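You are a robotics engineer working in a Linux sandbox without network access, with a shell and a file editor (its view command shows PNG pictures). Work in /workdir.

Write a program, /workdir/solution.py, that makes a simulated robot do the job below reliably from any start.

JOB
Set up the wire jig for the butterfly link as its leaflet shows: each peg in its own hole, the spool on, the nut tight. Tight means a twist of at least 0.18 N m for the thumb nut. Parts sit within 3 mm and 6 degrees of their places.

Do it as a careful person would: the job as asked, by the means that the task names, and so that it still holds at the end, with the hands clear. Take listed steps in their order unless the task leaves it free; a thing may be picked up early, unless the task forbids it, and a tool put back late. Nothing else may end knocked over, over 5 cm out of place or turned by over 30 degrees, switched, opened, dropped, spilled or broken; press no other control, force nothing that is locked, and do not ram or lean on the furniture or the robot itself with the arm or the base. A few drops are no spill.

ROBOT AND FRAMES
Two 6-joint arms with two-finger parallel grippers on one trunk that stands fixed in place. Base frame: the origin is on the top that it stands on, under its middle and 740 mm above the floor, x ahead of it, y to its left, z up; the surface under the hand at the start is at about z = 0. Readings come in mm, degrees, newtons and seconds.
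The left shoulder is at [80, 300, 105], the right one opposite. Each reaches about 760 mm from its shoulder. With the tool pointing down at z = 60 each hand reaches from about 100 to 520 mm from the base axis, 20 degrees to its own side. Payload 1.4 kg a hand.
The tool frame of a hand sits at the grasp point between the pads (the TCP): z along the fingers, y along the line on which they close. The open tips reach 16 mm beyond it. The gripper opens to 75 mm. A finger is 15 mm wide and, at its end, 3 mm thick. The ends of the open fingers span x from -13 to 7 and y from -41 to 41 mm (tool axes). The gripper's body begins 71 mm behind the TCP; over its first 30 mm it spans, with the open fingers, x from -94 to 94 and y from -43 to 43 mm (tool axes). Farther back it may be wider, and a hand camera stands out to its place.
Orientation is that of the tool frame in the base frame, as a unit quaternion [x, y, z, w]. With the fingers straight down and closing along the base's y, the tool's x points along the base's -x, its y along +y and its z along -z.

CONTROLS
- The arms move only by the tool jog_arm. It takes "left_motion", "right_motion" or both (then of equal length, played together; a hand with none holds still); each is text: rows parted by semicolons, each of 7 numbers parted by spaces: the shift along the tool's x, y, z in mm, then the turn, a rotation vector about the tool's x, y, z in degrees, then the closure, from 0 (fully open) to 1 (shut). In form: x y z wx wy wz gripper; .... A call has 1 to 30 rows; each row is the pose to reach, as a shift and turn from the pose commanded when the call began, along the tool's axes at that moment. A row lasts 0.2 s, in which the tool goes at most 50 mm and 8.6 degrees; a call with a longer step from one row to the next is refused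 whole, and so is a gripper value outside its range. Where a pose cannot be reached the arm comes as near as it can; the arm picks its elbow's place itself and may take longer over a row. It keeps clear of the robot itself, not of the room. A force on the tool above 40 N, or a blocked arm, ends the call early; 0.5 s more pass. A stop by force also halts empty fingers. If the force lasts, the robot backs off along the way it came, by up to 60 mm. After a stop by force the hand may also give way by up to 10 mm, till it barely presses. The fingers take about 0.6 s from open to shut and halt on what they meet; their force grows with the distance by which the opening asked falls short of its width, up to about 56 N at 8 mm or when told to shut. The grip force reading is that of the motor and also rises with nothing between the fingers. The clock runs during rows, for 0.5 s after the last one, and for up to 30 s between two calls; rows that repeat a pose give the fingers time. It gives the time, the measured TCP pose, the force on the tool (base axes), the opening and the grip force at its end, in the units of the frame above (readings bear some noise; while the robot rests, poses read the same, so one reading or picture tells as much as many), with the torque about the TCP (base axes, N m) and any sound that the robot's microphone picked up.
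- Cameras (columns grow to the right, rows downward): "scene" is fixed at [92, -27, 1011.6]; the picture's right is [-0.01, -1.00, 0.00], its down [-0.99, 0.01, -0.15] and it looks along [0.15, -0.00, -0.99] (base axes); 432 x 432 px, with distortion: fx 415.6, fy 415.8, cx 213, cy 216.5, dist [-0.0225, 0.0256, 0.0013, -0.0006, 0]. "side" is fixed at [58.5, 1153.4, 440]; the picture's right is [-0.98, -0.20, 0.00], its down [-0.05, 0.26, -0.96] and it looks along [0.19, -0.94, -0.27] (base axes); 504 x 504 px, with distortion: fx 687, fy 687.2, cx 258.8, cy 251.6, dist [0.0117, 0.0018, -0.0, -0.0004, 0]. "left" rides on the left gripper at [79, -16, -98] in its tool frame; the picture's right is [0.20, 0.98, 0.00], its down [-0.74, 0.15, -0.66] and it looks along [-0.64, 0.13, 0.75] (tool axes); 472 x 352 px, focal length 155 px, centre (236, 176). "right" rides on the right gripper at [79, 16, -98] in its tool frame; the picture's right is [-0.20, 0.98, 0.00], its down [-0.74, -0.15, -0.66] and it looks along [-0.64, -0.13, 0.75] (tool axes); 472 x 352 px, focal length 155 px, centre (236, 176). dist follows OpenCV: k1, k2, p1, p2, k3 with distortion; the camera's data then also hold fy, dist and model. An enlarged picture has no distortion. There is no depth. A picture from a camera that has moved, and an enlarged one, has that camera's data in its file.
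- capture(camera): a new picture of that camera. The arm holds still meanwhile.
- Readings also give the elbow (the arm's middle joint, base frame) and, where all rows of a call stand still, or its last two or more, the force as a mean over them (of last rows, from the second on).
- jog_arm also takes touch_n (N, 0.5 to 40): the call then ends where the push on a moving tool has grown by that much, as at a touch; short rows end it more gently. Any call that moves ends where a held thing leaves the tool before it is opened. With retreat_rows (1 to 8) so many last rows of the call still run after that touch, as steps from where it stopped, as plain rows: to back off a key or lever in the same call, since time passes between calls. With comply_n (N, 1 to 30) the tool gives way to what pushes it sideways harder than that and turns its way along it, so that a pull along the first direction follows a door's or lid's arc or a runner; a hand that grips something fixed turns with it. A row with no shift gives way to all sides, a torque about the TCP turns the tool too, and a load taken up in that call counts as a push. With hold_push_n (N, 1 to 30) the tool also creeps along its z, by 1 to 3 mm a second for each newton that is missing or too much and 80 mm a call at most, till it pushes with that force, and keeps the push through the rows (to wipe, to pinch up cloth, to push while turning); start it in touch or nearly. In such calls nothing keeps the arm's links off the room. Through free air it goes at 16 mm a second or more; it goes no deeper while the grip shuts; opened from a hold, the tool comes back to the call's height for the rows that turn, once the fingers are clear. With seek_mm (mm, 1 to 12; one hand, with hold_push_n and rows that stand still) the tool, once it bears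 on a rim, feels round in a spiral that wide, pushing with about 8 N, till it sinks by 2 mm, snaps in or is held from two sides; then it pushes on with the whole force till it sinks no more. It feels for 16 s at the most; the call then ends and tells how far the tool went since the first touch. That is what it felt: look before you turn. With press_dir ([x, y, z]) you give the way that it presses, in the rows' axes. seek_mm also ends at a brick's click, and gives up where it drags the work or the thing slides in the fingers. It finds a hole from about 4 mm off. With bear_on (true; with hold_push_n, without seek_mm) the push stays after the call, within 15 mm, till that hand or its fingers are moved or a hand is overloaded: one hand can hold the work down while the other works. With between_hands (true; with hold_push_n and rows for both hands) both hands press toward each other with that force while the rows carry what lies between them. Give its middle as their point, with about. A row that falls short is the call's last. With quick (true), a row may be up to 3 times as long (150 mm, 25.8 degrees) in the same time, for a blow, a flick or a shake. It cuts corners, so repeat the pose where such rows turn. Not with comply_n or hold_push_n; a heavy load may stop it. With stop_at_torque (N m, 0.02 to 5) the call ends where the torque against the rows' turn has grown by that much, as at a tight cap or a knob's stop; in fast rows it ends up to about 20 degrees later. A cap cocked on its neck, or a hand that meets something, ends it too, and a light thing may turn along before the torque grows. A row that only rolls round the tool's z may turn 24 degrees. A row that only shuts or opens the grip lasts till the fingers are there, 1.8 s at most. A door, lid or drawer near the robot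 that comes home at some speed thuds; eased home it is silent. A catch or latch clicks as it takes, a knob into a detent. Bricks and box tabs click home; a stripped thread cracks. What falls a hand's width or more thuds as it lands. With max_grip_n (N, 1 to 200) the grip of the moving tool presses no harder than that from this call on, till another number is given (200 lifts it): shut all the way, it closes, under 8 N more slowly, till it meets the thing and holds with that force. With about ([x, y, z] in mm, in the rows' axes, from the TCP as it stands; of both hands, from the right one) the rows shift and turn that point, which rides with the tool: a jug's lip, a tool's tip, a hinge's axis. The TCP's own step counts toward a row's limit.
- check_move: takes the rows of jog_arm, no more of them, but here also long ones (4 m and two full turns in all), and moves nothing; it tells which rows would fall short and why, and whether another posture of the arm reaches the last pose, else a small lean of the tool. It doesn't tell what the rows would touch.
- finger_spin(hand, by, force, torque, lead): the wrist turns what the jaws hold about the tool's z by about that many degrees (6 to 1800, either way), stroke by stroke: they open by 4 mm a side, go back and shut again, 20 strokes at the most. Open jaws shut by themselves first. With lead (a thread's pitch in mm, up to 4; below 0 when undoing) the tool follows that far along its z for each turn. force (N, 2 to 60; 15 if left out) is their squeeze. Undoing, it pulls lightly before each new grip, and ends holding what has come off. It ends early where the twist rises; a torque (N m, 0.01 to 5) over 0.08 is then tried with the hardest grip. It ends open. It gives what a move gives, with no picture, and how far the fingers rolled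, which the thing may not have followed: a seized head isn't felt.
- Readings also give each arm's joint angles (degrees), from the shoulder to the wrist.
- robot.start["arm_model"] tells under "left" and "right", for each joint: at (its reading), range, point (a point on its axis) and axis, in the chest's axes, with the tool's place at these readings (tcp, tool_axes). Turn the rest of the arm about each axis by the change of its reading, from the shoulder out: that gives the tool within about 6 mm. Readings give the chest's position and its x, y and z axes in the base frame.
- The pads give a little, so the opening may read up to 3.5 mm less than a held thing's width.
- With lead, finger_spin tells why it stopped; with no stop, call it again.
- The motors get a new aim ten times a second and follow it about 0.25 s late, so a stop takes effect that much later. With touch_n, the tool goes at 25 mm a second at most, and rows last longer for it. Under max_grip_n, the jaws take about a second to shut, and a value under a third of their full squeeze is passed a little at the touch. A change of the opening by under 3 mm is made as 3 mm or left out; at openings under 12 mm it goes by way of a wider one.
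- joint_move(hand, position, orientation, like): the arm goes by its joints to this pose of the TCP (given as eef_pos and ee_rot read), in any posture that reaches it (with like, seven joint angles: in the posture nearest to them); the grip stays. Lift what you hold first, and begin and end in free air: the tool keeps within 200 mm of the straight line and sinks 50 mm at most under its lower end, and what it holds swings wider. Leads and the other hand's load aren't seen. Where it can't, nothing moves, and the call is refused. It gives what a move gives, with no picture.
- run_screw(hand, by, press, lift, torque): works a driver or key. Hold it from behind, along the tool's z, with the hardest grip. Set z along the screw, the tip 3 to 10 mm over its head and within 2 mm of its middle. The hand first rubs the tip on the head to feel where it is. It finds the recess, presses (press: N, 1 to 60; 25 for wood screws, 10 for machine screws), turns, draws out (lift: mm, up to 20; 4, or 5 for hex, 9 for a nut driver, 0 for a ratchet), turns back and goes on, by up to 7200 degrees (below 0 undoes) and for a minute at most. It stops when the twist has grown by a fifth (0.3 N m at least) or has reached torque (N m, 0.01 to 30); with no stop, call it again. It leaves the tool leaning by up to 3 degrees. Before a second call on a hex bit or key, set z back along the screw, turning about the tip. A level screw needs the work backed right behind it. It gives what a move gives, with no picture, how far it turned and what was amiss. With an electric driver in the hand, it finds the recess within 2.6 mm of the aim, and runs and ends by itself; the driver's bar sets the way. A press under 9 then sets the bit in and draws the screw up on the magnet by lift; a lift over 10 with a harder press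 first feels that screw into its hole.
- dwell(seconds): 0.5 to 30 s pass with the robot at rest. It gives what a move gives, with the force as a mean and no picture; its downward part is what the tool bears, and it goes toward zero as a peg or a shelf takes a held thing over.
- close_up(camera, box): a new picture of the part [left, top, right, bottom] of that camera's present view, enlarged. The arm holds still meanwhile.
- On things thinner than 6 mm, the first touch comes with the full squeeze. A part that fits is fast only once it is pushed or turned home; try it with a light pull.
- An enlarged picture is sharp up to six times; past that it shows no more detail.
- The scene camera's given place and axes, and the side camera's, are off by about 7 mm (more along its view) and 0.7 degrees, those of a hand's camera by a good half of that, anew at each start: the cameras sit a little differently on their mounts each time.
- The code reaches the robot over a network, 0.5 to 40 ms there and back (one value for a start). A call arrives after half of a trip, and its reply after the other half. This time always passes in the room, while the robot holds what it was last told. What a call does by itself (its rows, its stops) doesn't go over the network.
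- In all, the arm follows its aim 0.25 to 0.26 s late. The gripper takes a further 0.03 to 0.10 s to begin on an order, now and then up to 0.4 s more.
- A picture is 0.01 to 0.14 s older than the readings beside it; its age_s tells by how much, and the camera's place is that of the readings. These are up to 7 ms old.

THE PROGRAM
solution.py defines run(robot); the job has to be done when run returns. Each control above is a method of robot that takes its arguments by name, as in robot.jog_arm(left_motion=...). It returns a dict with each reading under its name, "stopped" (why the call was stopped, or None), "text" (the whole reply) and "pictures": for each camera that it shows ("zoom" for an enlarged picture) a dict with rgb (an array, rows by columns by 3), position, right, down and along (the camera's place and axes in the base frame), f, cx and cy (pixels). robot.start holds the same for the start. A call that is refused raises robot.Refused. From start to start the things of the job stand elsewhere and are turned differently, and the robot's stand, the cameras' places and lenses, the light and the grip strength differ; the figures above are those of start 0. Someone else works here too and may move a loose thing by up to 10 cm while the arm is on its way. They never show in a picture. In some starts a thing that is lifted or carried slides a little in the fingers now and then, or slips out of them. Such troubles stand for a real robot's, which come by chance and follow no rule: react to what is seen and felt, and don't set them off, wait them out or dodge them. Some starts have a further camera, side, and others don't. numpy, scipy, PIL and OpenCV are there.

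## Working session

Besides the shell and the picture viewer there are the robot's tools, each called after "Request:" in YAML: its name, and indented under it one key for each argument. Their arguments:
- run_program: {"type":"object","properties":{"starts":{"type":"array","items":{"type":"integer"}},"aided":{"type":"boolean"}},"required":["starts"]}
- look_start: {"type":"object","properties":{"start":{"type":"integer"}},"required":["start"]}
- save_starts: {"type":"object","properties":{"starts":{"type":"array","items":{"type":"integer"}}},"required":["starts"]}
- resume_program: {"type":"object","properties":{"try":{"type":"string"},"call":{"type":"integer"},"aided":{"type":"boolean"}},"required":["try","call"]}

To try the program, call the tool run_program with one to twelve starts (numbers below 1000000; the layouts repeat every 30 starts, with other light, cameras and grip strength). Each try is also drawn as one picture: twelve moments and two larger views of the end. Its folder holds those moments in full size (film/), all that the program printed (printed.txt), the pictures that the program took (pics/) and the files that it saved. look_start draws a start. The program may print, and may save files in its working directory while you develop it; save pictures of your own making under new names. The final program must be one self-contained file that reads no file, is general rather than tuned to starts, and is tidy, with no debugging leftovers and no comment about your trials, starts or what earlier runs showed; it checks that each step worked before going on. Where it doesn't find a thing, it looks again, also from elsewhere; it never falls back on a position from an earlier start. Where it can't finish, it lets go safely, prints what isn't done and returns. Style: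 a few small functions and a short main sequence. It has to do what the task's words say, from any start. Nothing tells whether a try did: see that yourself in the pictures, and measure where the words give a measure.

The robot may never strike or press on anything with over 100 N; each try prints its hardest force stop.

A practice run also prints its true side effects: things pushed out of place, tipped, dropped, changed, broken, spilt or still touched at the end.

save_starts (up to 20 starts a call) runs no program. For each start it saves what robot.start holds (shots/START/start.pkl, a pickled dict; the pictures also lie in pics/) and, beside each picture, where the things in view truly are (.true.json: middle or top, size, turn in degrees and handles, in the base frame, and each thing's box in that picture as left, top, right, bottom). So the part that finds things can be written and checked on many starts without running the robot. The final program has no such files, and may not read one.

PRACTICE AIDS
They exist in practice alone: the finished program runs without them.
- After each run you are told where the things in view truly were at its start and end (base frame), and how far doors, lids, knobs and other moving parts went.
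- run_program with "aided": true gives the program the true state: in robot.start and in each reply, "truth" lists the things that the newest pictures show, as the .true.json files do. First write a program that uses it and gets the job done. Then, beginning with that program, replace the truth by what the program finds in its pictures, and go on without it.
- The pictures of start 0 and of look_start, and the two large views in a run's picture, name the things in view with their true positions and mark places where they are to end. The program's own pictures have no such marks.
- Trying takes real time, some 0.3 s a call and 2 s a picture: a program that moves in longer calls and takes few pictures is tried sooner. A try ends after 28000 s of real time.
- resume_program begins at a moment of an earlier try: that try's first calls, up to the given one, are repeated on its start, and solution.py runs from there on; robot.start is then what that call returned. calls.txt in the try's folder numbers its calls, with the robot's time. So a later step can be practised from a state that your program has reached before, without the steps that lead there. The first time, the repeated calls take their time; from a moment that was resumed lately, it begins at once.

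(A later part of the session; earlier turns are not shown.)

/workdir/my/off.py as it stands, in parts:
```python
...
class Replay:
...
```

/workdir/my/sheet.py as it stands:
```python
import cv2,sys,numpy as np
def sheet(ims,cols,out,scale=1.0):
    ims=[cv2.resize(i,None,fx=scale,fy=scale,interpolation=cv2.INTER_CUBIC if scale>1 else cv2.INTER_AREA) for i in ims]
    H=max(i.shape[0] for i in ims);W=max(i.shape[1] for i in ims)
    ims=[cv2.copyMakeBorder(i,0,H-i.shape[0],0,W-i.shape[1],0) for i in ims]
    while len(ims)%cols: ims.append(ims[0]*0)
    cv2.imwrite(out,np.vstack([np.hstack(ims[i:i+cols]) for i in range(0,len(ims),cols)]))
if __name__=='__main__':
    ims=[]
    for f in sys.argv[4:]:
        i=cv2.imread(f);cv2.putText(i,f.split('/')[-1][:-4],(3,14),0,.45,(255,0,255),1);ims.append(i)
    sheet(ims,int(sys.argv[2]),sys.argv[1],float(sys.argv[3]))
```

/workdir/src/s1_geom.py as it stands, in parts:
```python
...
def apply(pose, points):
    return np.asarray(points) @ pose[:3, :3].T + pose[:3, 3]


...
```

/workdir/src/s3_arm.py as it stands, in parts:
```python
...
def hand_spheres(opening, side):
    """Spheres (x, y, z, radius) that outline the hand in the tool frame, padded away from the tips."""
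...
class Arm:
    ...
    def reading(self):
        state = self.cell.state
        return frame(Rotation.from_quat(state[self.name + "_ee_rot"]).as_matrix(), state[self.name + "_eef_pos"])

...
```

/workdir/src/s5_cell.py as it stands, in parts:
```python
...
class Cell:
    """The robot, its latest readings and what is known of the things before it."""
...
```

```bash
cd /workdir && cat > my/t.py <<'E'
exec(open('/workdir/my/off.py').read())
import re
rb=Replay('018_start5');c=Cell(rb);a=c.arms[0];print(a.limits.T)
for i in (690,723,726,729,731,732,736,739,766,769,779,980,983,986):
    nm,k,r=rb.log[i-1]
    if nm!='jog_arm': continue
    c.state=r;h=hand_spheres(a.opening,1);P=apply(a.reading,h[:,:3]);g=np.hypot(P[:,0],P[:,1])-h[:,3];j=g.argmin()
    print(i,a.reading[:3,3],round(g[j]),P[j].round(),h[j].round(),[round(g[(P[:,2]>z)&(P[:,2]<z+40)].min(initial=200)) for z in range(0,240,40)],re.findall(r'\(row[^)]*\)',r['text']))
E
python3 my/t.py; ls runs/018_start5/film | head -20; python3 -c "
import cv2,glob
im=cv2.imread('/workdir/start0/pics/000_side.png');cv2.imwrite('/workdir/my/a.png',cv2.resize(im[100:400,200:504],None,fx=2,fy=2))"
```

```text
[[-148.  -88.    2.  -88.    2. -118.]
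 [ 173.  118.  175.   88.  178.  118.]]
690 [ 0.7 98.4 24.1] 59 [ -6.  63. 128.] [-97. -11. -50.   4.] [83, 83, 67, 59, 146, 200] []
723 [-13.8  79.3  62.7] 40 [ 13.  61. 202.] [  93.  -16. -108.   23.] [200, 58, 74, 92, 68, 40] []
726 [-17.4  73.8  58.2] 35 [ 11.  57. 198.] [  93.  -16. -108.   23.] [200, 56, 72, 90, 35, 166] ["(row 1: the arm would meet the robot's body; short by 5.0 mm and 0.0 degrees)"]
729 [-17.9  73.2  58. ] 35 [ 10.  57. 198.] [  93.  -16. -108.   23.] [200, 55, 72, 90, 35, 166] []
731 [-17.7  72.5  58. ] 34 [ 11.  56. 198.] [  93.  -16. -108.   23.] [200, 55, 72, 90, 34, 165] []
732 [-15.2  73.   28.4] 35 [ 12.  57. 168.] [  93.  -16. -108.   23.] [54, 67, 86, 64, 35, 200] []
736 [-14.1  73.3  23. ] 36 [  9.  59. 164.] [  93.  -16. -108.   23.] [54, 71, 90, 66, 36, 200] []
739 [-14.7  72.2  39.7] 36 [  9.  58. 180.] [  93.  -16. -108.   23.] [53, 59, 82, 99, 36, 200] ["(row 3: the arm would meet the robot's body; short by 10.0 mm and 0.0 degrees)"]
766 [-13.   82.7  58.2] 42 [ 12.  63. 198.] [  93.  -16. -108.   23.] [200, 61, 77, 95, 42, 171] []
769 [-8.5 76.1 60.5] 40 [ 35.  52. 195.] [  93.  -16. -108.   23.] [200, 55, 65, 77, 40, 147] []
779 [-11.9  75.1  22.8] 37 [ 11.  59. 164.] [  93.  -16. -108.   23.] [56, 71, 90, 67, 37, 200] []
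980 [-7.7 76.4 56.5] 41 [ 54.  34. 179.] [  93.  -16. -108.   23.] [90, 56, 59, 63, 41, 108] []
983 [-23.9  76.2  52.1] 19 [ 20.  37. 183.] [  93.  -16. -108.   23.] [64, 65, 76, 83, 19, 139] []
986 [-11.9  77.8  60.9] 38 [ 13.  60. 201.] [  93.  -16. -108.   23.] [200, 56, 72, 90, 67, 38] ["(row 4: the arm would meet the robot's body; short by 4.0 mm and 0.0 degrees)"]
00_0s.png
01_57s.png
02_117s.png
03_184s.png
04_298s.png
05_466s.png
06_639s.png
07_831s.png
08_1023s.png
09_1263s.png
10_1562s.png
11_1862s.png
```

View /workdir/my/a.png

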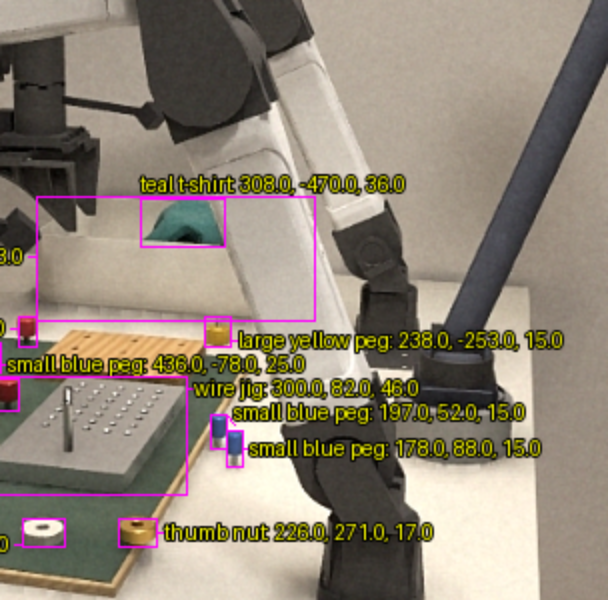

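```bash
cd /workdir && wc -l src/*.py && cat src/s0_head.py src/s1_geom.py
```

```text
   86 src/s0_head.py
  124 src/s1_geom.py
  198 src/s2_view.py
  193 src/s2b_parts.py
   54 src/s2c_survey.py
  211 src/s3_arm.py
  103 src/s4_plan.py
  149 src/s5_cell.py
  206 src/s6_grasp.py
  370 src/s7_act.py
 1694 total
"""Set up the wire jig for the butterfly link.

Units are mm, degrees and newtons. All places are in the jig's frame: the origin lies on the table
under the middle of the plate, x runs from the stud toward the holes, y toward the leaflet, z up.
A part's frame has its origin in the middle of its body and z along its axis, up when it is fitted.
"""
import contextlib
import copy
import functools
import itertools
from dataclasses import dataclass

import cv2
import numpy as np
from scipy import ndimage
from scipy.optimize import least_squares
from scipy.spatial import cKDTree
from scipy.spatial.transform import Rotation

inv, norm = np.linalg.inv, np.linalg.norm
UP = np.array([0., 0., 1.])

# ---------------------------------------------------------------- the kit and its leaflet

PLATE_TOP = 28.
HOLES = np.array([[-21.5 + 18 * col, 36. - 18 * row, PLATE_TOP] for row in range(5) for col in range(7)])
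STUD = np.array([-72.5, 0., PLATE_TOP])
STUD_TOP = 82.
BOARD = np.array([[-252., -90, 0], [268, 190, 10]])
PLATE = np.array([[-107.5, -56, 0], [107.5, 56, PLATE_TOP]])
RACK = np.array([[138., -42, 0], [266, 102, 25]])
BASKET = np.array([[429., -105, 0], [680, 215, 90]])
LEAFLET_FOOT, LEAFLET_SPAN, LEAFLET_LEAN = 212., (-235., 270.), np.radians(27)
TILES = np.array([[x, y, 15.] for x in (-270, -70, 130, 330) for y in (-120, 105)])
OUTER_TILES = np.array([[x, y, 15.] for x, y in [(-480, -100), (-480, 130), (-370, 330), (400, 330), (-100, -320), (130, -320), (330, -320)]])
PITCH, NUT_TWIST = 1.25, .27

# (row, column) in the leaflet's view from above; the stud lies beside column 0
PATTERN = {"blue": [(2, 3), (0, 3), (3, 0), (3, 6)], "yellow": [(1, 1), (1, 5)], "red": [(4, 2), (4, 4)]}


@dataclass(frozen=True)
class Shape:
    """A solid of revolution: a body about the origin and, under it, a thinner stem (pin or boss)."""
    radius: float
    half: float
    stem_radius: float
    stem: float
    bore: float
    chamfer_contrast: float
    profile: tuple

    @property
    def size(self):
        return norm(self.profile, axis=1).max()

    @property
    def girth(self):
        """About the length of its outline."""
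        return 7 * self.radius + 4 * self.half

    def surface(self):
        angles = np.radians(np.arange(0, 360, 15))
        return np.vstack([np.c_[r * np.cos(angles), r * np.sin(angles), z + 0 * angles] for r, z in self.profile])


def peg_shape(r):
    corners = (0, -20), (2.1, -20), (3, -18.8), (3, -9), (r, -8.8), (r, 8), (r - 1, 9), (0, 9)
    return Shape(r, 9., 3., 11., 0., .3, tuple((.99 * r, .99 * z) for r, z in corners))


SHAPES = {
    "blue": peg_shape(7.), "yellow": peg_shape(13.), "red": peg_shape(10.),
    "spool": Shape(25., 15., 0., 0., 4.5, .4, ((4.5, -15), (25, -15), (25, -12), (21.8, -12), (21.8, 12), (25, 12),
                                               (25, 15), (5.5, 15), (4.5, 14))),
    "collar": Shape(15., 4.5, 0., 0., 4.5, .4, ((5.5, -4.5), (14.4, -4.5), (15, -3.9), (15, 3.9), (14.4, 4.5),
                                                (5.5, 4.5), (4.5, 3.5), (4.5, -3.5))),
    "nut": Shape(13., 4.5, 7., 5., 4.1, .6, ((4.9, -9.3), (7, -9.3), (7, -4.5), (12, -4.45), (13.2, -3.6),
                                             (13.2, 3.6), (12, 4.5), (4.9, 4.5), (4.1, 3.7), (4.1, -8.5))),
}


class Trouble(Exception):
    """A step that did not work."""


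# ---------------------------------------------------------------- geometry

def frame(rotation=np.eye(3), position=(0, 0, 0)):
    pose = np.eye(4)
    pose[:3, :3], pose[:3, 3] = rotation, position
    return pose


def shift(vector):
    return frame(position=vector)


def screw(step):
    """The pose for a shift and a rotation vector."""
    return frame(cv2.Rodrigues(np.radians(np.array(step[3:], float)))[0], step[:3])


def unscrew(pose):
    return np.r_[pose[:3, 3], Rotation.from_matrix(pose[:3, :3]).as_rotvec(degrees=True)]


def turn(axis, angle):
    return screw(np.r_[0, 0, 0, np.eye(3)["xyz".index(axis)] * angle])


def turned(pose, centre, angle):
    """The pose turned clockwise about the upright through the centre."""
    return shift(centre) @ turn("z", -angle) @ shift(-centre) @ pose


def apply(pose, points):
    return np.asarray(points) @ pose[:3, :3].T + pose[:3, 3]


def unit(vectors):
    return vectors / (norm(vectors, axis=-1, keepdims=True) + 1e-12)


def angle_between(a, b):
    return np.degrees(np.arccos(np.clip(unit(a) @ unit(b), -1, 1)))


def frame_along(axis, position):
    """A pose whose z is the axis and whose y is level."""
    return shift(position) @ turn("z", np.degrees(np.arctan2(axis[1], axis[0]))) @ turn("y", angle_between(UP, axis))


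def directions(step, max_tilt):
    """Evenly spread axes, up to a tilt from upright."""
    tilts = np.radians(np.arange(0, max_tilt + 1, step))
    return np.array([[np.sin(tilt) * np.cos(angle), np.sin(tilt) * np.sin(angle), np.cos(tilt)] for tilt in tilts
                     for angle in np.linspace(0, 2 * np.pi, max(1, round(360 / step * np.sin(tilt))), endpoint=False)])


def aligned(pose, hold, goal):
    """The tool pose, turned least from the given one, that puts a part so held at the goal."""
    axis = (pose @ hold)[:3, 2]
    rotation = screw(np.r_[0, 0, 0, unit(np.cross(axis, goal[:3, 2])) * angle_between(axis, goal[:3, 2])]) @ frame(pose[:3, :3])
    return shift(goal[:3, 3]) @ rotation @ shift(-hold[:3, 3])


def tool_pose(position, heading, pitch=0.):
    """Fingers down, the camera behind as seen along the heading; a pitch lowers the camera's side."""
    return shift(position) @ turn("z", heading) @ turn("y", 180 - pitch)


def signed_distance(*gaps):
    """From how far points lie outside a solid along each of its axes."""
    return np.sqrt(sum(np.maximum(gap, 0) ** 2 for gap in gaps)) + np.minimum(functools.reduce(np.maximum, gaps), 0)


def box_distance(points, box):
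    return signed_distance(*(np.maximum(low - points[..., i], points[..., i] - high) for i, (low, high) in enumerate(box.T)))


def cylinder_distance(points, radius, low, high):
    x, y, z = points[..., 0], points[..., 1], points[..., 2]
    return signed_distance(np.sqrt(x * x + y * y) - radius, np.maximum(low - z, z - high))


@dataclass(eq=False)
class Part:
    kind: str
    pose: np.ndarray
    score: float = 0.
    fitted: bool = False

    @property
    def shape(self):
        return SHAPES[self.kind]

    @property
    def centre(self):
        return self.pose[:3, 3]

    @property
    def axis(self):
        return self.pose[:3, 2]

    @property
    def nose(self):
        """The middle of the end that goes first when it is fitted."""
        return self.centre - (self.shape.half + self.shape.stem) * self.axis

    @property
    def tilt(self):
        return angle_between(UP, self.axis)

    def apart(self, other):
        """How far the two middles lie apart, seen from above."""
        return norm((self.centre - other.centre)[:2])

    def distance(self, points):
        local, shape = apply(inv(self.pose), points), self.shape
        return np.minimum(cylinder_distance(local, shape.radius, -shape.half, shape.half),
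                          cylinder_distance(local, shape.stem_radius, -shape.half - shape.stem, 0))


# where the parts belong, in the leaflet's order
SEATS = [Part(kind, shift(place + SHAPES[kind].half * UP), fitted=True) for kind, place in
         [(kind, HOLES[7 * row + col]) for kind, holes in PATTERN.items() for row, col in holes]
         + [("spool", STUD), ("collar", STUD + 30 * UP), ("nut", STUD + 44 * UP)]]
```

```bash
cd /workdir && cat src/s3_arm.py src/s4_plan.py
```

```text
# ---------------------------------------------------------------- the arms

JOINTS = [0, 1, 3, 4, 5, 6]
OPEN = 75.
TIP = 16.
STAND_PLATE = np.array([[-38., -102, 0], [38, 102, 4]])
PADS = np.array([.5, 0, TIP - 4])
ASKED_STOPS = {"stop_at_torque": "torque", "seek_mm": "sank", "touch_n": "as was asked"}


def finger_back(z):
    """Tool x of a finger's sloping edge; its straight edge, toward the camera, is at x = 7."""
    return np.interp(z, [-50, -38, -14, TIP], [-97, -56, -28.5, -5])


def hand_spheres(opening, side):
    """Spheres (x, y, z, radius) that outline the hand in the tool frame, padded away from the tips."""
    spheres = []
    for z, sign in itertools.product([16, 13, 10, 6, 2, -3, -9, -16, -24, -32, -40, -50, -60], (-1, 1)):
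        thickness, pad = 3 + (TIP - z) * .25, (TIP - z) * .06
        for x in np.linspace(finger_back(z), 7, 4 + int((TIP - z) / 10)):
            spheres += [(x, sign * (opening / 2 + y), z, pad) for y in (0, thickness)]
    reach = max(38., opening / 2 + 18)
    spheres += [(x, y * reach, -73, 16) for x in (-82, -55, -28, -2) for y in (-1, -.5, 0, .5, 1)]
    spheres += [(-43, 0, z, 36) for z in (-105, -135, -165, -195)] + [(-82, 0, -102, 24)]
    spheres += [(x, -side * 12, -120 + x * .12, 12) for x in (5, 25, 45, 65)] + [(93, -side * 16, -108, 23)]
    return np.array(spheres, float)


def camera_pose(picture):
    axes = np.column_stack([picture["right"], picture["down"], picture["along"]])
    return frame(Rotation.from_matrix(axes).as_matrix(), picture["position"])


class Arm:
    """One arm: its kinematics, the errors found in them, and its moves."""

    def __init__(self, cell, name):
        self.cell, self.name, self.side = cell, name, 1 if name == "left" else -1
        start = cell.robot.start
        model = start["arm_model"][name]
        self.home, self.limits = np.array(model["at"])[JOINTS], np.array(model["range"])[JOINTS]
        self.points = np.array(model["point"])[JOINTS] + start["chest position"]
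        self.axes = unit(np.array(model["axis"])[JOINTS])
        self.home_pose = frame(Rotation.from_matrix(np.array(model["tool_axes"]).T).as_matrix(),
                               np.add(model["tcp"], start["chest position"]))
        self.mount = inv(self.reading) @ camera_pose(start["pictures"][name])
        self.lens, self.offsets, self.stand_error = self.mount, np.zeros(6), np.zeros(3)
        self.tool_error, self.local = np.eye(4), np.eye(4)
        self.parked = np.array([55. * self.side * self.axes[0, 2], -35, 108, 80, 90, 0])
        self.closure, self.held = 0., None

    @property
    def reading(self):
        state = self.cell.state
        return frame(Rotation.from_quat(state[self.name + "_ee_rot"]).as_matrix(), state[self.name + "_eef_pos"])

    @property
    def joints(self):
        return np.array(self.cell.state[self.name + "_joint angles"])[JOINTS]

    @property
    def opening(self):
        return self.cell.state[self.name + "_opening"]

    @property
    def force(self):
        return self.cell.base[:3, :3] @ self.cell.state[self.name + "_ft_force"]

    @property
    def twist(self):
        """The torque against a clockwise turn about the upright."""
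        return self.cell.state[self.name + "_moment"][2]

    @property
    def pose(self):
        return self.local @ self.corrected(self.reading, self.joints)

    @property
    def load(self):
        """The held part as it lies in the room."""
        return Part(self.held.kind, self.pose @ self.held.pose)

    @property
    def base(self):
        return self.cell.base @ shift(self.stand_error)

    @property
    def foot(self):
        return apply(self.base, self.points[0])

    def chain(self, joints):
        """The tool's pose and each joint's point and axis in the base frame."""
        rotation, position, points, axes = np.eye(3), np.zeros(3), [], []
        for point, axis, angle in zip(self.points, self.axes, np.radians(joints - self.home)):
            points.append(rotation @ point + position)
            axes.append(rotation @ axis)
            rotation = rotation @ cv2.Rodrigues(axis * angle)[0]
            position = points[-1] - rotation @ point
        return frame(rotation, position) @ self.home_pose, np.array(points), np.array(axes)

    def forward(self, joints):
        return self.base @ self.chain(joints + self.offsets)[0] @ self.tool_error

    def corrected(self, reading, joints):
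        """Where the tool truly is when the motors read this pose."""
        return self.forward(joints) @ inv(self.chain(joints)[0]) @ reading

    def solve(self, pose, near=None, margin=3.):
        """The joint readings that put the tool at the pose, or None."""
        goal = inv(self.base) @ pose @ inv(self.tool_error)
        if near is None:
            away = goal[:3, 3] - 150 * goal[:3, 2] - self.points[0]
            near = np.array([np.degrees(np.arctan2(away[1], away[0])) * self.axes[0, 2], 20, 85, 55, 90, 0])
        joints, weight, last = near.copy(), np.array([1, 1, 1, 3, 3, 3.]), np.inf
        for _ in range(30):
            tool, points, axes = self.chain(joints + self.offsets)
            twist = np.degrees(cv2.Rodrigues(goal[:3, :3] @ tool[:3, :3].T)[0][:, 0])
            error = np.r_[goal[:3, 3] - tool[:3, 3], twist] * weight
            if norm(error) < .03:
                return joints
            if abs(last - norm(error)) < .005 * last:
                break
            last = norm(error)
            slope = np.vstack([np.radians(np.cross(axes, tool[:3, 3] - points)).T, axes.T]) * weight[:, None]
            step = np.linalg.solve(slope.T @ slope + .02 * np.eye(6), slope.T @ error)
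            joints = np.clip(joints + step * min(1, 35 / np.abs(step).max()),
                             self.limits[:, 0] + margin, self.limits[:, 1] - margin)
        return None

    def slack(self, joints):
        """Degrees to the nearest joint limit."""
        return np.minimum(joints - self.limits[:, 0], self.limits[:, 1] - joints).min()

    def spheres(self, joints, hand):
        """The hand's spheres and those of the links, placed in the room."""
        tool, points, _ = self.chain(joints + self.offsets)
        links = np.vstack([np.linspace(points[1], points[2], 5)[2:4], np.linspace(points[2], points[3], 5), points[4]])
        centres = apply(self.base, np.vstack([apply(tool @ self.tool_error, hand[:, :3]), links]))
        return centres, np.r_[hand[:, 3], [45.] * len(links)]

    def rows(self, steps):
        return "; ".join(" ".join(f"{value:.3f}" for value in (*step, self.closure)) for step in steps)

    def jog(self, steps, **options):
        """Play the rows; gives whether they ended early in a way that the options ask for."""
        stopped = self.cell.call("jog_arm", **{self.name + "_motion": self.rows(steps)}, **options)["stopped"]
        if stopped and not any(words in stopped for option, words in ASKED_STOPS.items() if option in options):
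            raise Trouble(stopped)
        return bool(stopped)

    def steps_to(self, poses):
        """The rows that take the tool from where it is through the poses."""
        joints, steps = self.joints, []
        for pose in poses:
            joints = self.solve(inv(self.local) @ pose, joints, margin=0.)
            if joints is None:
                raise Trouble(f"the {self.name} arm cannot reach there")
            steps.append(unscrew(inv(self.reading) @ self.chain(joints)[0]))
        return steps

    def glide(self, step, **options):
        """Go in a straight line and let the joints come to rest."""
        count = int(np.clip(np.ceil(max(norm(step[:3]) / 10, norm(step[3:]) / 6)), 1, 28))
        return self.jog([step * min(i + 1, count) / count for i in range(count + 2)], **options)

    def move(self, pose, **options):
        return self.glide(*self.steps_to([pose]), **options)

    def nudge(self, vector, **options):
        """Shift the tool without turning it, so that the wrist's friction stays as it is."""
        return self.glide(np.r_[vector @ self.pose[:3, :3], 0, 0, 0], **options)

    def roll(self, centre, angle, **options):
        """Turn the tool clockwise about the upright through the centre."""
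        angles = np.linspace(0, angle, int(np.ceil(abs(angle) / 7.5)) + 1)[1:]
        steps = self.steps_to([turned(self.pose, centre, part_way) for part_way in angles])
        return self.jog(steps + steps[-1:], **options)

    def settle(self, pose, within):
        """Go gently to the pose and make up for what the soft joints leave undone. Ease off at a touch."""
        for _ in range(5):
            miss = apply(pose, PADS) - apply(self.pose, PADS)
            if norm(miss) > 6 or norm(unscrew(inv(self.pose) @ pose)[3:]) > 1.8:
                touched = self.move(pose, touch_n=14)
            else:
                touched = norm(miss) > within and self.nudge(.7 * miss, touch_n=14)
            if touched:
                note('TOUCH', apply(pose, PADS) - apply(self.pose, PADS), self.force)  #dbg
                self.nudge(2 * UP)
                self.check_arrival(pose, 6)
                pose = shift(UP) @ pose
        self.check_arrival(pose, 6)

    def check_arrival(self, pose, within):
        if norm((self.pose - pose)[:3, 3]) > within:
            raise Trouble(f"the {self.name} hand did not get there")

    def follow(self, path):
        """Go through a row of joint readings."""
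        self.local = np.eye(4)
        poses = [self.reading] + [self.chain(joints)[0] for joints in path]
        for first in range(0, len(path), 20):
            self.jog([unscrew(inv(poses[first]) @ pose) for pose in poses[first + 1:first + 21]])
            self.check_arrival(self.forward(path[:first + 20][-1]), 30)

    def grip(self, opening, **options):
        self.closure = float(np.clip(1 - opening / OPEN, 0, 1))
        self.jog([np.zeros(6)] * 2, **options)


# ---------------------------------------------------------------- keeping clear of things

def room_distance(cell, points, ignore=()):
    """Distance from each point to the table, the furniture, the robot's stands and the parts."""
    x, y, z = points.T
    leaflet = np.maximum.reduce([(LEAFLET_FOOT - y) * np.cos(LEAFLET_LEAN) + z * np.sin(LEAFLET_LEAN),
                                 LEAFLET_SPAN[0] - x, x - LEAFLET_SPAN[1], z - 270])
    in_base = apply(inv(cell.base), points)
    found = [z, leaflet, cylinder_distance(points - STUD * [1, 1, 0], 4, 0, STUD_TOP),
             cylinder_distance(in_base, 56, 0, 45), cylinder_distance(in_base, 40, 0, 90),
             cylinder_distance(in_base + np.outer(z, [.35, 0, 0]), 35, 0, 1000)]
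    found += [box_distance(points, box) for box in (BOARD, PLATE, RACK, BASKET)]
    for arm in cell.arms:
        at_stand = in_base - (arm.points[0] + arm.stand_error) * [1, 1, 0]
        found += [box_distance(at_stand, STAND_PLATE), cylinder_distance(at_stand, 40, 0, 60), cylinder_distance(at_stand, 55, 60, 140)]
    around = np.array([points.min(0), points.max(0)])
    found += [part.distance(points) for part in cell.parts if part not in ignore and norm(part.centre - part.centre.clip(*around)) < 90]
    return np.min(found, axis=0)


def loaded_hand(arm):
    """The hand's spheres as it is now, with one for what it holds."""
    hand = hand_spheres(arm.opening, arm.side)
    if arm.held is None:
        return hand
    shape = arm.held.shape
    return np.vstack([hand, [*arm.held.centre, np.hypot(shape.radius, shape.half)],
                      [*apply(arm.held.pose, [0, 0, -shape.half - shape.stem]), shape.stem_radius]])


def clearance(arm, joints, hand, ignore=()):
    centres, radii = arm.spheres(joints, hand)
    return (room_distance(arm.cell, centres, ignore) - radii).min()


def gap_between(first, second):
    """The least gap between two sets of spheres."""
    (a, radii_a), (b, radii_b) = first, second
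    squares = (a * a).sum(1)[:, None] + (b * b).sum(1) - 2 * a @ b.T
    return (np.sqrt(np.maximum(squares, 0)) - radii_a[:, None] - radii_b).min()


def joint_line(arm, start, goal):
    """Joint readings from start to goal, in steps that fit a row."""
    poses = [arm.chain(joints)[0] for joints in np.linspace(start, goal, 9)]
    steps = np.array([unscrew(inv(a) @ b) for a, b in zip(poses, poses[1:])])
    count = int(np.ceil(8 * max(norm(steps[:, :3], axis=1).max() / 36, norm(steps[:, 3:], axis=1).max() / 7, .01)))
    return list(np.linspace(start, goal, count + 1)[1:])


def raised(arm, joints, height):
    """A posture with the tool so much higher, leaning outward if it has to."""
    pose = arm.forward(joints)
    outward = unit((pose[:3, 3] - arm.foot) * [1, 1, 0])
    for lean in (0, 12, 25):
        goal = screw(np.r_[pose[:3, 3] + height * (UP - .3 * outward), np.cross(outward, UP) * lean]) @ frame(pose[:3, :3])
        found = arm.solve(goal, joints)
        if found is not None:
            return found
    return joints


def travel(arm, goal):
    """Go to a posture by the shortest of some ways that keep clear of everything."""
    start, hand, other = arm.joints, loaded_hand(arm), arm.cell.other(arm)
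    other_spheres = other.spheres(other.joints, loaded_hand(other))

    def room(joints):
        return min(clearance(arm, joints, hand), gap_between(arm.spheres(joints, hand), other_spheres))

    def ways():
        yield [start, goal]
        for height in (30, 60, 100):
            first, last = raised(arm, start, height), raised(arm, goal, height)
            yield [start, first, last, goal]
            yield [start, first, np.r_[(first[0] + last[0]) / 2, -15, 100, 65, 90, (first[5] + last[5]) / 2], last, goal]

    ends, best = (room(start), room(goal)), (-np.inf, None)
    for stops in ways():
        path = [joints for a, b in zip(stops, stops[1:]) for joints in joint_line(arm, a, b)]
        checks = np.vstack([np.linspace(a, b, 3)[1:] for a, b in zip([start] + path, path)])
        wanted = np.minimum.reduce([np.full(len(checks), 22.), ends[0] - 2 + 2. * np.arange(len(checks)),
                                    ends[1] - 2 + 2. * np.arange(len(checks))[::-1]])
        spare = min(room(joints) - least for joints, least in zip(checks, wanted))
        best = max(best, (spare, path), key=lambda way: way[0])
        if spare >= 0:
            break
    if best[0] < -14:
        raise Trouble(f"no clear way for the {arm.name} arm")
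    arm.follow(best[1])


def park(arm):
    """Fold the arm over its stand, out of the scene camera's way."""
    if np.abs(arm.joints - arm.parked).max() > 5:
        travel(arm, arm.parked)


def heading_from(arm, position):
    away = position - arm.foot
    return np.degrees(np.arctan2(away[1], away[0]))
```

```bash
cd /workdir && cat src/s5_cell.py src/s6_grasp.py
```

```text
# ---------------------------------------------------------------- the robot in its room

class Cell:
    """The robot, its latest readings and what is known of the things before it."""

    def __init__(self, robot):
        self.robot, self.state = robot, robot.start
        self.base, self.scene_pose, self.parts = np.eye(4), np.eye(4), []
        self.attempt, self.failures = np.eye(4), []
        self.arms = [Arm(self, "left"), Arm(self, "right")]

    def other(self, arm):
        return self.arms[arm is self.arms[0]]

    def loose(self, kind):
        return [part for part in self.parts if part.kind == kind and not part.fitted]

    def call(self, control, **arguments):
        try:
            reply = getattr(self.robot, control)(**arguments)
        except self.robot.Refused as refusal:
            raise Trouble(f"{control} was refused: {refusal}") from refusal
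        if "left_eef_pos" in reply:
            self.state = reply
        return reply


def postures_over(arm, place, slants):
    """For each swing and pitch, a posture about so from which the hand's camera overlooks the place."""
    hand = hand_spheres(OPEN, arm.side)
    for swing, pitch in slants:
        for scale, extra in itertools.product((1, .6, .3), (0, 10, 20, -20)):
            pose = tool_pose(place, heading_from(arm, place) + swing * scale, pitch + extra) @ shift([-25, 0, -115])
            joints = arm.solve(pose, margin=5.)
            if joints is not None and clearance(arm, joints, hand) > 25:
                yield joints
                break


def finger_outline():
    """Points on the open fingers' outline in the tool frame, and the outline's direction there."""
    corners = np.array([[7, 7.35, -10.8], [7, 2.7, TIP], [7, 0, TIP], [-5, 0, TIP], [-28.5, 0, -14]]) + [0, OPEN / 2, 0]
    edges = [np.c_[np.linspace(a, b, count + 2)[1:-1] * [1, sign, 1], np.tile(unit(a - b) * [sign, 1, sign], (count, 1))]
             for sign in (1, -1) for a, b, count in zip(corners, corners[1:], (16, 3, 8, 16))]
    return np.hsplit(np.vstack(edges), 2)


def find_lens(arm, views):
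    """The camera's pose in the tool frame, from the fingers' outline against several backgrounds."""
    view, (points, along), error = views[0], finger_outline(), np.zeros(6)
    view.rgb, view.pose = np.mean([other.rgb for other in views], axis=0), arm.mount
    normals = unit(view.pixels(points + along) - view.pixels(points))[:, ::-1] * [1, -1]
    local, light = apply(inv(arm.mount), points), np.log(view.smooth.mean(2) + 10)
    for step in (2.5, .8):
        trials = error[:3] + step * np.array(list(itertools.product(range(-6, 7), repeat=3))) * [1, 1, 1.5]
        pixels = view.project(local - trials[:, None])
        contrast = sample(light, pixels + 3 * step * normals) - sample(light, pixels - 3 * step * normals)
        error[:3] = trials[np.tanh(3 * contrast).mean(1).argmax()]

    def seen(values):
        return view.project(apply(inv(screw(values)), local))

    for reach in (5, 3, 2):
        pixels = seen(error)
        offsets, clear = edge_offsets(view, pixels, normals, reach)
        error = least_squares(lambda values: np.r_[2 * clear * (((seen(values) - pixels) * normals).sum(1) - offsets),
                                                   values / np.repeat([8, .3], 3)], error, loss="soft_l1").x
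    return arm.mount @ screw(error)


def fit_errors(cell, sights):
    """Find the robot's place and each arm's offsets from sights of the jig."""
    base = cell.base
    spread = np.r_[25, 25, 1, np.tile([1.2, .5, 1.2, 2.5, 2.5, 2.5, 2, 1, 2.5, .4, .4, .4, 4, 4, 4], 2)]

    def adopt(values):
        cell.base = base @ screw([*values[:2], 0, 0, 0, values[2]])
        for arm, own in zip(cell.arms, values[3:].reshape(2, -1)):
            arm.offsets, arm.tool_error = own[:6], screw(own[6:12])
            arm.stand_error = own[12:] + (arm.home_pose - arm.chain(arm.home + arm.offsets)[0])[:3, 3]

    def errors(values):
        adopt(values)
        misses = [unscrew(inv(view.arm.corrected(view.reading, view.joints)) @ view.pose @ inv(view.arm.lens)) for view in sights]
        return np.r_[values / spread, (misses / np.array([.6, .6, .6, .2, .25, .4])).ravel()]

    adopt(least_squares(errors, np.zeros(len(spread)), loss="soft_l1", f_scale=2.).x)


def calibrate(cell):
    """Let each hand's camera look at its fingers and at the jig, and learn the arm's errors from that."""
    sights = []
    for arm in cell.arms:
        fingers, before = [], len(sights)
        for joints in postures_over(arm, HOLES.mean(0), ((0, 8), (-60, 15), (60, 15), (15, 35), (-25, 0))):
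            travel(arm, joints)
            fingers.append(look_at_hand(arm, [0, 0, 10], 58))
            doubt = 25 if len(sights) > before else 70
            view = look(cell, arm, HOLES.mean(0), 60 + doubt)
            if len(register(view, doubt, (30, 10))) >= 31:
                sights.append(view)
                fit_errors(cell, sights)
        park(arm)
        if len(sights) < before + 2:
            raise Trouble(f"the {arm.name} camera did not see the jig")
        arm.lens = find_lens(arm, fingers)
        fit_errors(cell, sights)


def follow_jig(cell):
    """With both arms out of the way, see anew where the jig is, since it may slide."""
    for arm in cell.arms:
        park(arm)
    view = look(cell, None, HOLES.mean(0), 90)
    if len(register(view, 9, (4, .3))) >= 12:
        moved = view.pose @ inv(cell.scene_pose)
        moved = screw([*(apply(moved, HOLES) - HOLES).mean(0)[:2], 0, 0, 0, unscrew(moved)[5]])
        note('jig moved', unscrew(moved))  #dbg
        cell.base, cell.scene_pose = moved @ cell.base, moved @ cell.scene_pose


def look_around(cell):
    """See whether the fitted pegs are still in their holes, and where the loose parts are."""
    follow_jig(cell)
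    view = look(cell, None, HOLES.mean(0), 90)
    note('still', [round(float(locate(part, view, 3, [], [2] * 6).score), 2) for part in cell.parts if part.fitted and not part.shape.bore])  #dbg
    cell.parts = [part for part in cell.parts if part.fitted and (part.shape.bore or locate(part, view, 3, [], [2] * 6).score > .7)]
    if len(cell.parts) < len(SEATS):
        survey(cell, [(look(cell, None, centre, 175), centre, 150) for centre in TILES])


def search(cell, kind):
    """Look farther out for a part that is missing, and then from the hands."""
    survey(cell, [(look(cell, None, centre, 175), centre, 150) for centre in OUTER_TILES])
    for x, y in itertools.product(range(-330, 400, 140), (-170, -40, 90, 190)):
        if cell.loose(kind):
            return
        centre = np.array([x, y, 15.])
        arm = min(cell.arms, key=lambda arm: norm(arm.foot - centre))
        spots = [centre + [*offset, 0] for offset in itertools.product((-35, 35), repeat=2)]
        for joints in postures_over(arm, centre, [(0, 25)]):
            park(cell.other(arm))
            with contextlib.suppress(Trouble):
                travel(arm, joints)
                survey(cell, [(look(cell, arm, spot, 65), spot, 45) for spot in spots])
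    if not cell.loose(kind):
        raise Trouble(f"no {kind} is to be seen")


# ---------------------------------------------------------------- choosing how to hold a part

@dataclass
class Stance:
    """A way for an arm to have a part between its fingers."""
    cost: float
    arm: Arm = None
    hold: np.ndarray = None
    pose: np.ndarray = None
    opening: float = OPEN
    way: np.ndarray = None
    ready: np.ndarray = None


def cheapest(stances):
    return min(stances, key=lambda stance: stance.cost, default=Stance(np.inf))


def body_hold(kind, pitch):
    """The part in the tool frame, held by its body with the fingers pitched against its axis."""
    return Part(kind, shift(PADS) @ turn("y", pitch - 180))


def rough_hold(kind, skew, pitch):
    """The part in the tool frame, lying askew between the fingers."""
    pose = shift(PADS) @ turn("y", pitch) @ turn("z", skew) @ turn("y", 90)
    across = apply(pose, SHAPES[kind].surface())[:, 1]
    return Part(kind, shift([0, -(across.min() + across.max()) / 2, 0]) @ pose)


def stem_hold(kind, pitch):
    """The part in the tool frame, held by its stem: from the side at a pitch of -90, from below at -180."""
    shape = SHAPES[kind]
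    past_corner = [np.interp(pitch, [-180, -135, -90], [-6, 0, 3.5]), 0, shape.half + .22 * shape.stem]
    return Part(kind, shift([7, 0, TIP]) @ turn("y", pitch - 180) @ shift(past_corner))


def by_stem(hold):
    return (hold.centre - PADS) @ hold.axis > hold.shape.half + 2


def width(hold):
    return 2 * hold.shape.stem_radius if by_stem(hold) else np.ptp(apply(hold.pose, hold.shape.surface())[:, 1])


def strain(arm, *postures):
    return sum(.12 * max(0, 14 - arm.slack(joints)) + .003 * abs(joints[5]) for joints in postures)


def eased(cell, part, pose, way, hands, offsets):
    """The cost of having the fingers about the part, with the opening and the slight shift that suit the room best."""
    options, widest = [], max(hands)
    for (opening, hand), (rise, aside) in itertools.product(hands.items(), offsets):
        moved = shift(rise * way + aside * pose[:3, 0]) @ pose
        gaps = room_distance(cell, apply(moved, hand[:, :3]), [part]) - hand[:, 3]
        options.append((.15 * np.exp(-gaps / 2.5).sum() + np.exp(2 - gaps.min()) + .1 * (rise ** 2 + aside ** 2 + widest - opening), opening, moved))
        if options[-1][0] < .5 or gaps.min() < -9:
            break
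    return min(options, key=lambda option: option[0])


def blindness(arm, pose, part):
    """A cost for what the camera would miss of the part and, at a seat, of the jig's holes."""
    cell, points = arm.cell, apply(part.pose, part.shape.surface()[::7])
    view = View(cell.robot.start["pictures"][arm.name], pose @ arm.lens)
    steps = np.arange(0, 90, 5)[:, None]
    sights = points + unit(view.eye - points) * steps[..., None]
    inside = room_distance(cell, sights.reshape(-1, 3), [part]).reshape(len(steps), -1) < np.minimum(.3 * steps, 4 * (not part.fitted))
    holes = view.contains(view.pixels(HOLES), 15).sum()
    return (12 if part.fitted else 30) * (inside.any(0) & ~inside[0]).mean() + .3 * part.fitted * max(0, 28 - holes)


def elbow_room(arm, joints, hand, part):
    """How far the arm keeps from the room and from the other arm, when that is parked."""
    other = arm.cell.other(arm)
    return min(clearance(arm, joints, hand, [part]), gap_between(arm.spheres(joints, hand), other.spheres(other.parked, hand[:0])) - 25)


def stances(arm, part, hold, back=40.):
    """The ways in which the arm can hold the part so, coming from above, with a cost for tight places."""
    cell, plays = arm.cell, [8] if by_stem(hold) and part.shape.bore else [13, 8]
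    hands = {width(hold) + play: hand_spheres(width(hold) + play, arm.side) for play in plays}
    for angle in range(0, 360, 15):
        pose = part.pose @ turn("z", angle) @ inv(hold.pose)
        if pose[2, 2] > -.6:
            continue
        way, offsets = unit(UP - pose[:3, 1] * pose[2, 1]), [(0, 0), (2, 0), (4, 0), (2, 3.5 * np.sign(pose[2, 0]))]
        cost, opening, pose = eased(cell, part, pose, way, hands, offsets[:1] if by_stem(hold) or hold is arm.held else offsets)
        joints = arm.solve(pose) if cost < 30 else None
        ready = None if joints is None else arm.solve(shift(back * way) @ pose, joints)
        room = -np.inf if ready is None else min(elbow_room(arm, ready, hands[opening], part) - 3, elbow_room(arm, joints, hands[opening][:0], part))
        if room > -8:
            failed = sum(norm(unscrew(inv(pose) @ other)) < 35 for other in cell.failures)
            cost += strain(arm, joints, ready) + blindness(arm, pose, part) + np.exp(1 - room / 3) + 4 * abs(pose[2, 1]) + 2 * failed ** 2
            yield Stance(cost, arm, Part(part.kind, inv(pose) @ part.pose), pose, opening, way, ready)


def entry_height(seat):
    """How far above its seat a part begins to enter the hole or to pass over the stud."""
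    shape = seat.shape
    return STUD_TOP - seat.centre[2] + shape.half + shape.stem if shape.bore else shape.stem


def seat_stance(arm, seat, hold):
    return cheapest(stances(arm, seat, hold, entry_height(seat) + (14 if seat.shape.bore else 28)))


def body_pitches(kind):
    return [0] if kind == "nut" else [0, 10, -10, 20, -20, 30, -30, 40]


def best_hold(arm, seat):
    """The cost of fitting a part with this arm if it may hold it as it likes, and that hold."""
    holds = [(.06 * abs(pitch), body_hold(seat.kind, pitch)) for pitch in body_pitches(seat.kind)[:6]]
    return min(((cost + seat_stance(arm, seat, hold).cost, hold) for cost, hold in holds), key=lambda option: option[0])


def holds_for(part):
    """Holds that lead on, the best first: (cost, hold, whether the part can go straight to its seat)."""
    kind, pitches = part.kind, body_pitches(None)
    holds = [(.06 * abs(pitch), body_hold(kind, pitch), True) for pitch in body_pitches(kind)]
    if part.shape.stem and part.tilt > (130 if part.shape.bore else 75):
        holds += [(8 + .05 * abs(pitch + part.tilt), stem_hold(kind, pitch), False) for pitch in range(-90, -181 - 30 * (kind != "nut"), -15)]
    if part.shape.bore or part.tilt > 20:
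        middles = {0 if part.tilt < 110 else 180: 16, 90: 22, -90: 22} if part.shape.bore else {90: 16, -90: 16}
        holds += [(cost + .06 * abs(pitch), body_hold(kind, middle + pitch), False) for middle, cost in middles.items() for pitch in pitches]
    if 30 < part.tilt < 150:
        holds += [(28, rough_hold(kind, skew, pitch), False) for skew in (35, 90, 145, 215, 270, 325) for pitch in (0, 20, -20)]
    return sorted(holds, key=lambda hold: hold[0])


def plan_grasp(cell, parts, seat):
    """The part that is easiest to bring to the seat, and the stance in which to take it."""
    best, onward = (np.inf, None, None), {}
    options = [(*hold, part) for part in parts for hold in holds_for(part)]
    for (cost, hold, direct, part), arm in itertools.product(sorted(options, key=lambda option: option[0]), cell.arms):
        key = arm, by_stem(hold) or hold.pose.tobytes()
        if cost < best[0] and key not in onward and (direct or by_stem(hold)):
            onward[key] = seat_stance(arm, seat, hold).cost if direct else min(best_hold(cell.other(arm), seat)[0], 6)
        cost += onward.get(key, np.inf) if direct or by_stem(hold) else 0
        if cost < best[0]:
            stance = cheapest(stances(arm, part, hold))
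            best = min(best, (cost + stance.cost, part, stance), key=lambda option: option[0])
    if best[1] is None:
        cell.attempt = parts[0].pose
        raise Trouble(f"no way to take the {seat.kind}")
    note('plan', seat.kind, best[1].centre, round(best[1].tilt), best[2].arm.name, 'cost', best[0], best[2].cost, 'hold', best[2].hold.centre, best[2].hold.axis, 'open', best[2].opening, best[2].ready)  #dbg
    return best[1:]


def plan_rest(arm):
    """A free place on the board to lay the held part: how it is put there, how it comes to rest, and the stance."""
    cell, kind, around = arm.cell, arm.held.kind, directions(30, 90)[-12:]
    places = np.array([[x, y, BOARD[1, 2]] for x in range(-215, 240, 15) for y in range(-55, 160, 15)], float)
    free = [place for place in places if room_distance(cell, place + 6 * UP + np.vstack([r * around for r in (0, 12, 24, 38)])).min() > 5]
    free = sorted(free, key=lambda place: norm(place) + abs(norm(place - arm.foot) - 330))[:40:4]
    for tilt in (0, 15, 30, 180, 165, 150, 45, 135) if arm.held.shape.bore else (90, 0, 180, 60, 120):
        options, rest_tilt = [], 180 * (tilt > 90) if arm.held.shape.bore or tilt % 180 == 0 else 90
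        next_hold = stem_hold(kind, -rest_tilt) if rest_tilt and arm.held.shape.stem else body_hold(kind, rest_tilt)
        for place, heading in itertools.product(free, range(0, 360 if tilt % 180 else 1, 30)):
            put, rest = (resting(kind, (turn("z", heading) @ turn("y", angle))[:3, 2], place + 100 * UP, -UP) for angle in (tilt, rest_tilt))
            stance = cheapest(stances(arm, put, arm.held, 30))
            if stance.cost < 15:
                again = cheapest(stance for other in cell.arms for stance in stances(other, rest, next_hold))
                options.append((stance.cost + again.cost, put, rest, stance))
                if options[-1][0] < 4 + .3 * len(options):
                    break
        if options:
            return min(options, key=lambda option: option[0])[1:]
    raise Trouble(f"nowhere to lay the {kind}")


def plan_meeting(giver, seat):
    """Postures in which the other arm can take, by its body, the part that the giver holds by its stem."""
    cell, taker = giver.cell, giver.cell.other(giver)
    hold = best_hold(taker, seat)[1]
    hold.pose = shift([0, 0, 1.5 * (hold.shape.bore > 0)]) @ hold.pose
    opening, best = width(hold) + 14, (Stance(np.inf), None, None)

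    def postures(arm, held, place, hand):
        for angle in range(0, 360, 20):
            pose = place @ turn("z", angle) @ inv(held.pose)
            joints = arm.solve(pose, margin=8.) if pose[2, 2] < .35 else None
            ready = None if joints is None else arm.solve(pose @ shift([0, 0, -45]), joints)
            if ready is not None and min(clearance(arm, posture, hand) for posture in (joints, ready)) > 20:
                centres, radii = arm.spheres(joints, hand[hand[:, 2] < -20])
                yield pose, joints, ready, (centres, radii)

    for (x, z), dip, swing in itertools.product(((290, 130), (240, 170), (330, 200)), (45, 25, 65, 5), (0, 25, -25)):
        centre = apply(cell.base, [x, 0, z])
        place = tool_pose(centre, heading_from(taker, centre) + swing * taker.side - 20 * taker.side, 90 - dip) @ turn("y", 180)
        gives = list(postures(giver, giver.held, place, hand_spheres(giver.opening, giver.side)))
        takes = postures(taker, hold, place, hand_spheres(opening + 25, taker.side)) if gives else []
        for (_, given, _, giver_spheres), (pose, joints, ready, spheres) in itertools.product(gives, takes):
            gap = gap_between(giver_spheres, spheres)
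            cost = strain(giver, given) + strain(taker, joints, ready) + 5 * np.exp(-gap / 12)
            if gap > 8 and cost < best[0].cost:
                best = Stance(cost, taker, hold, pose, opening, -pose[:3, 2], ready), given, gap
        if best[0].cost < 1.2:
            break
    if best[1] is None:
        raise Trouble("the hands cannot meet")
    note('meeting', best[0].cost, best[2], best[0].pose[:3, 3], best[0].way, best[0].ready, best[1])  #dbg
    return best[:2]
```

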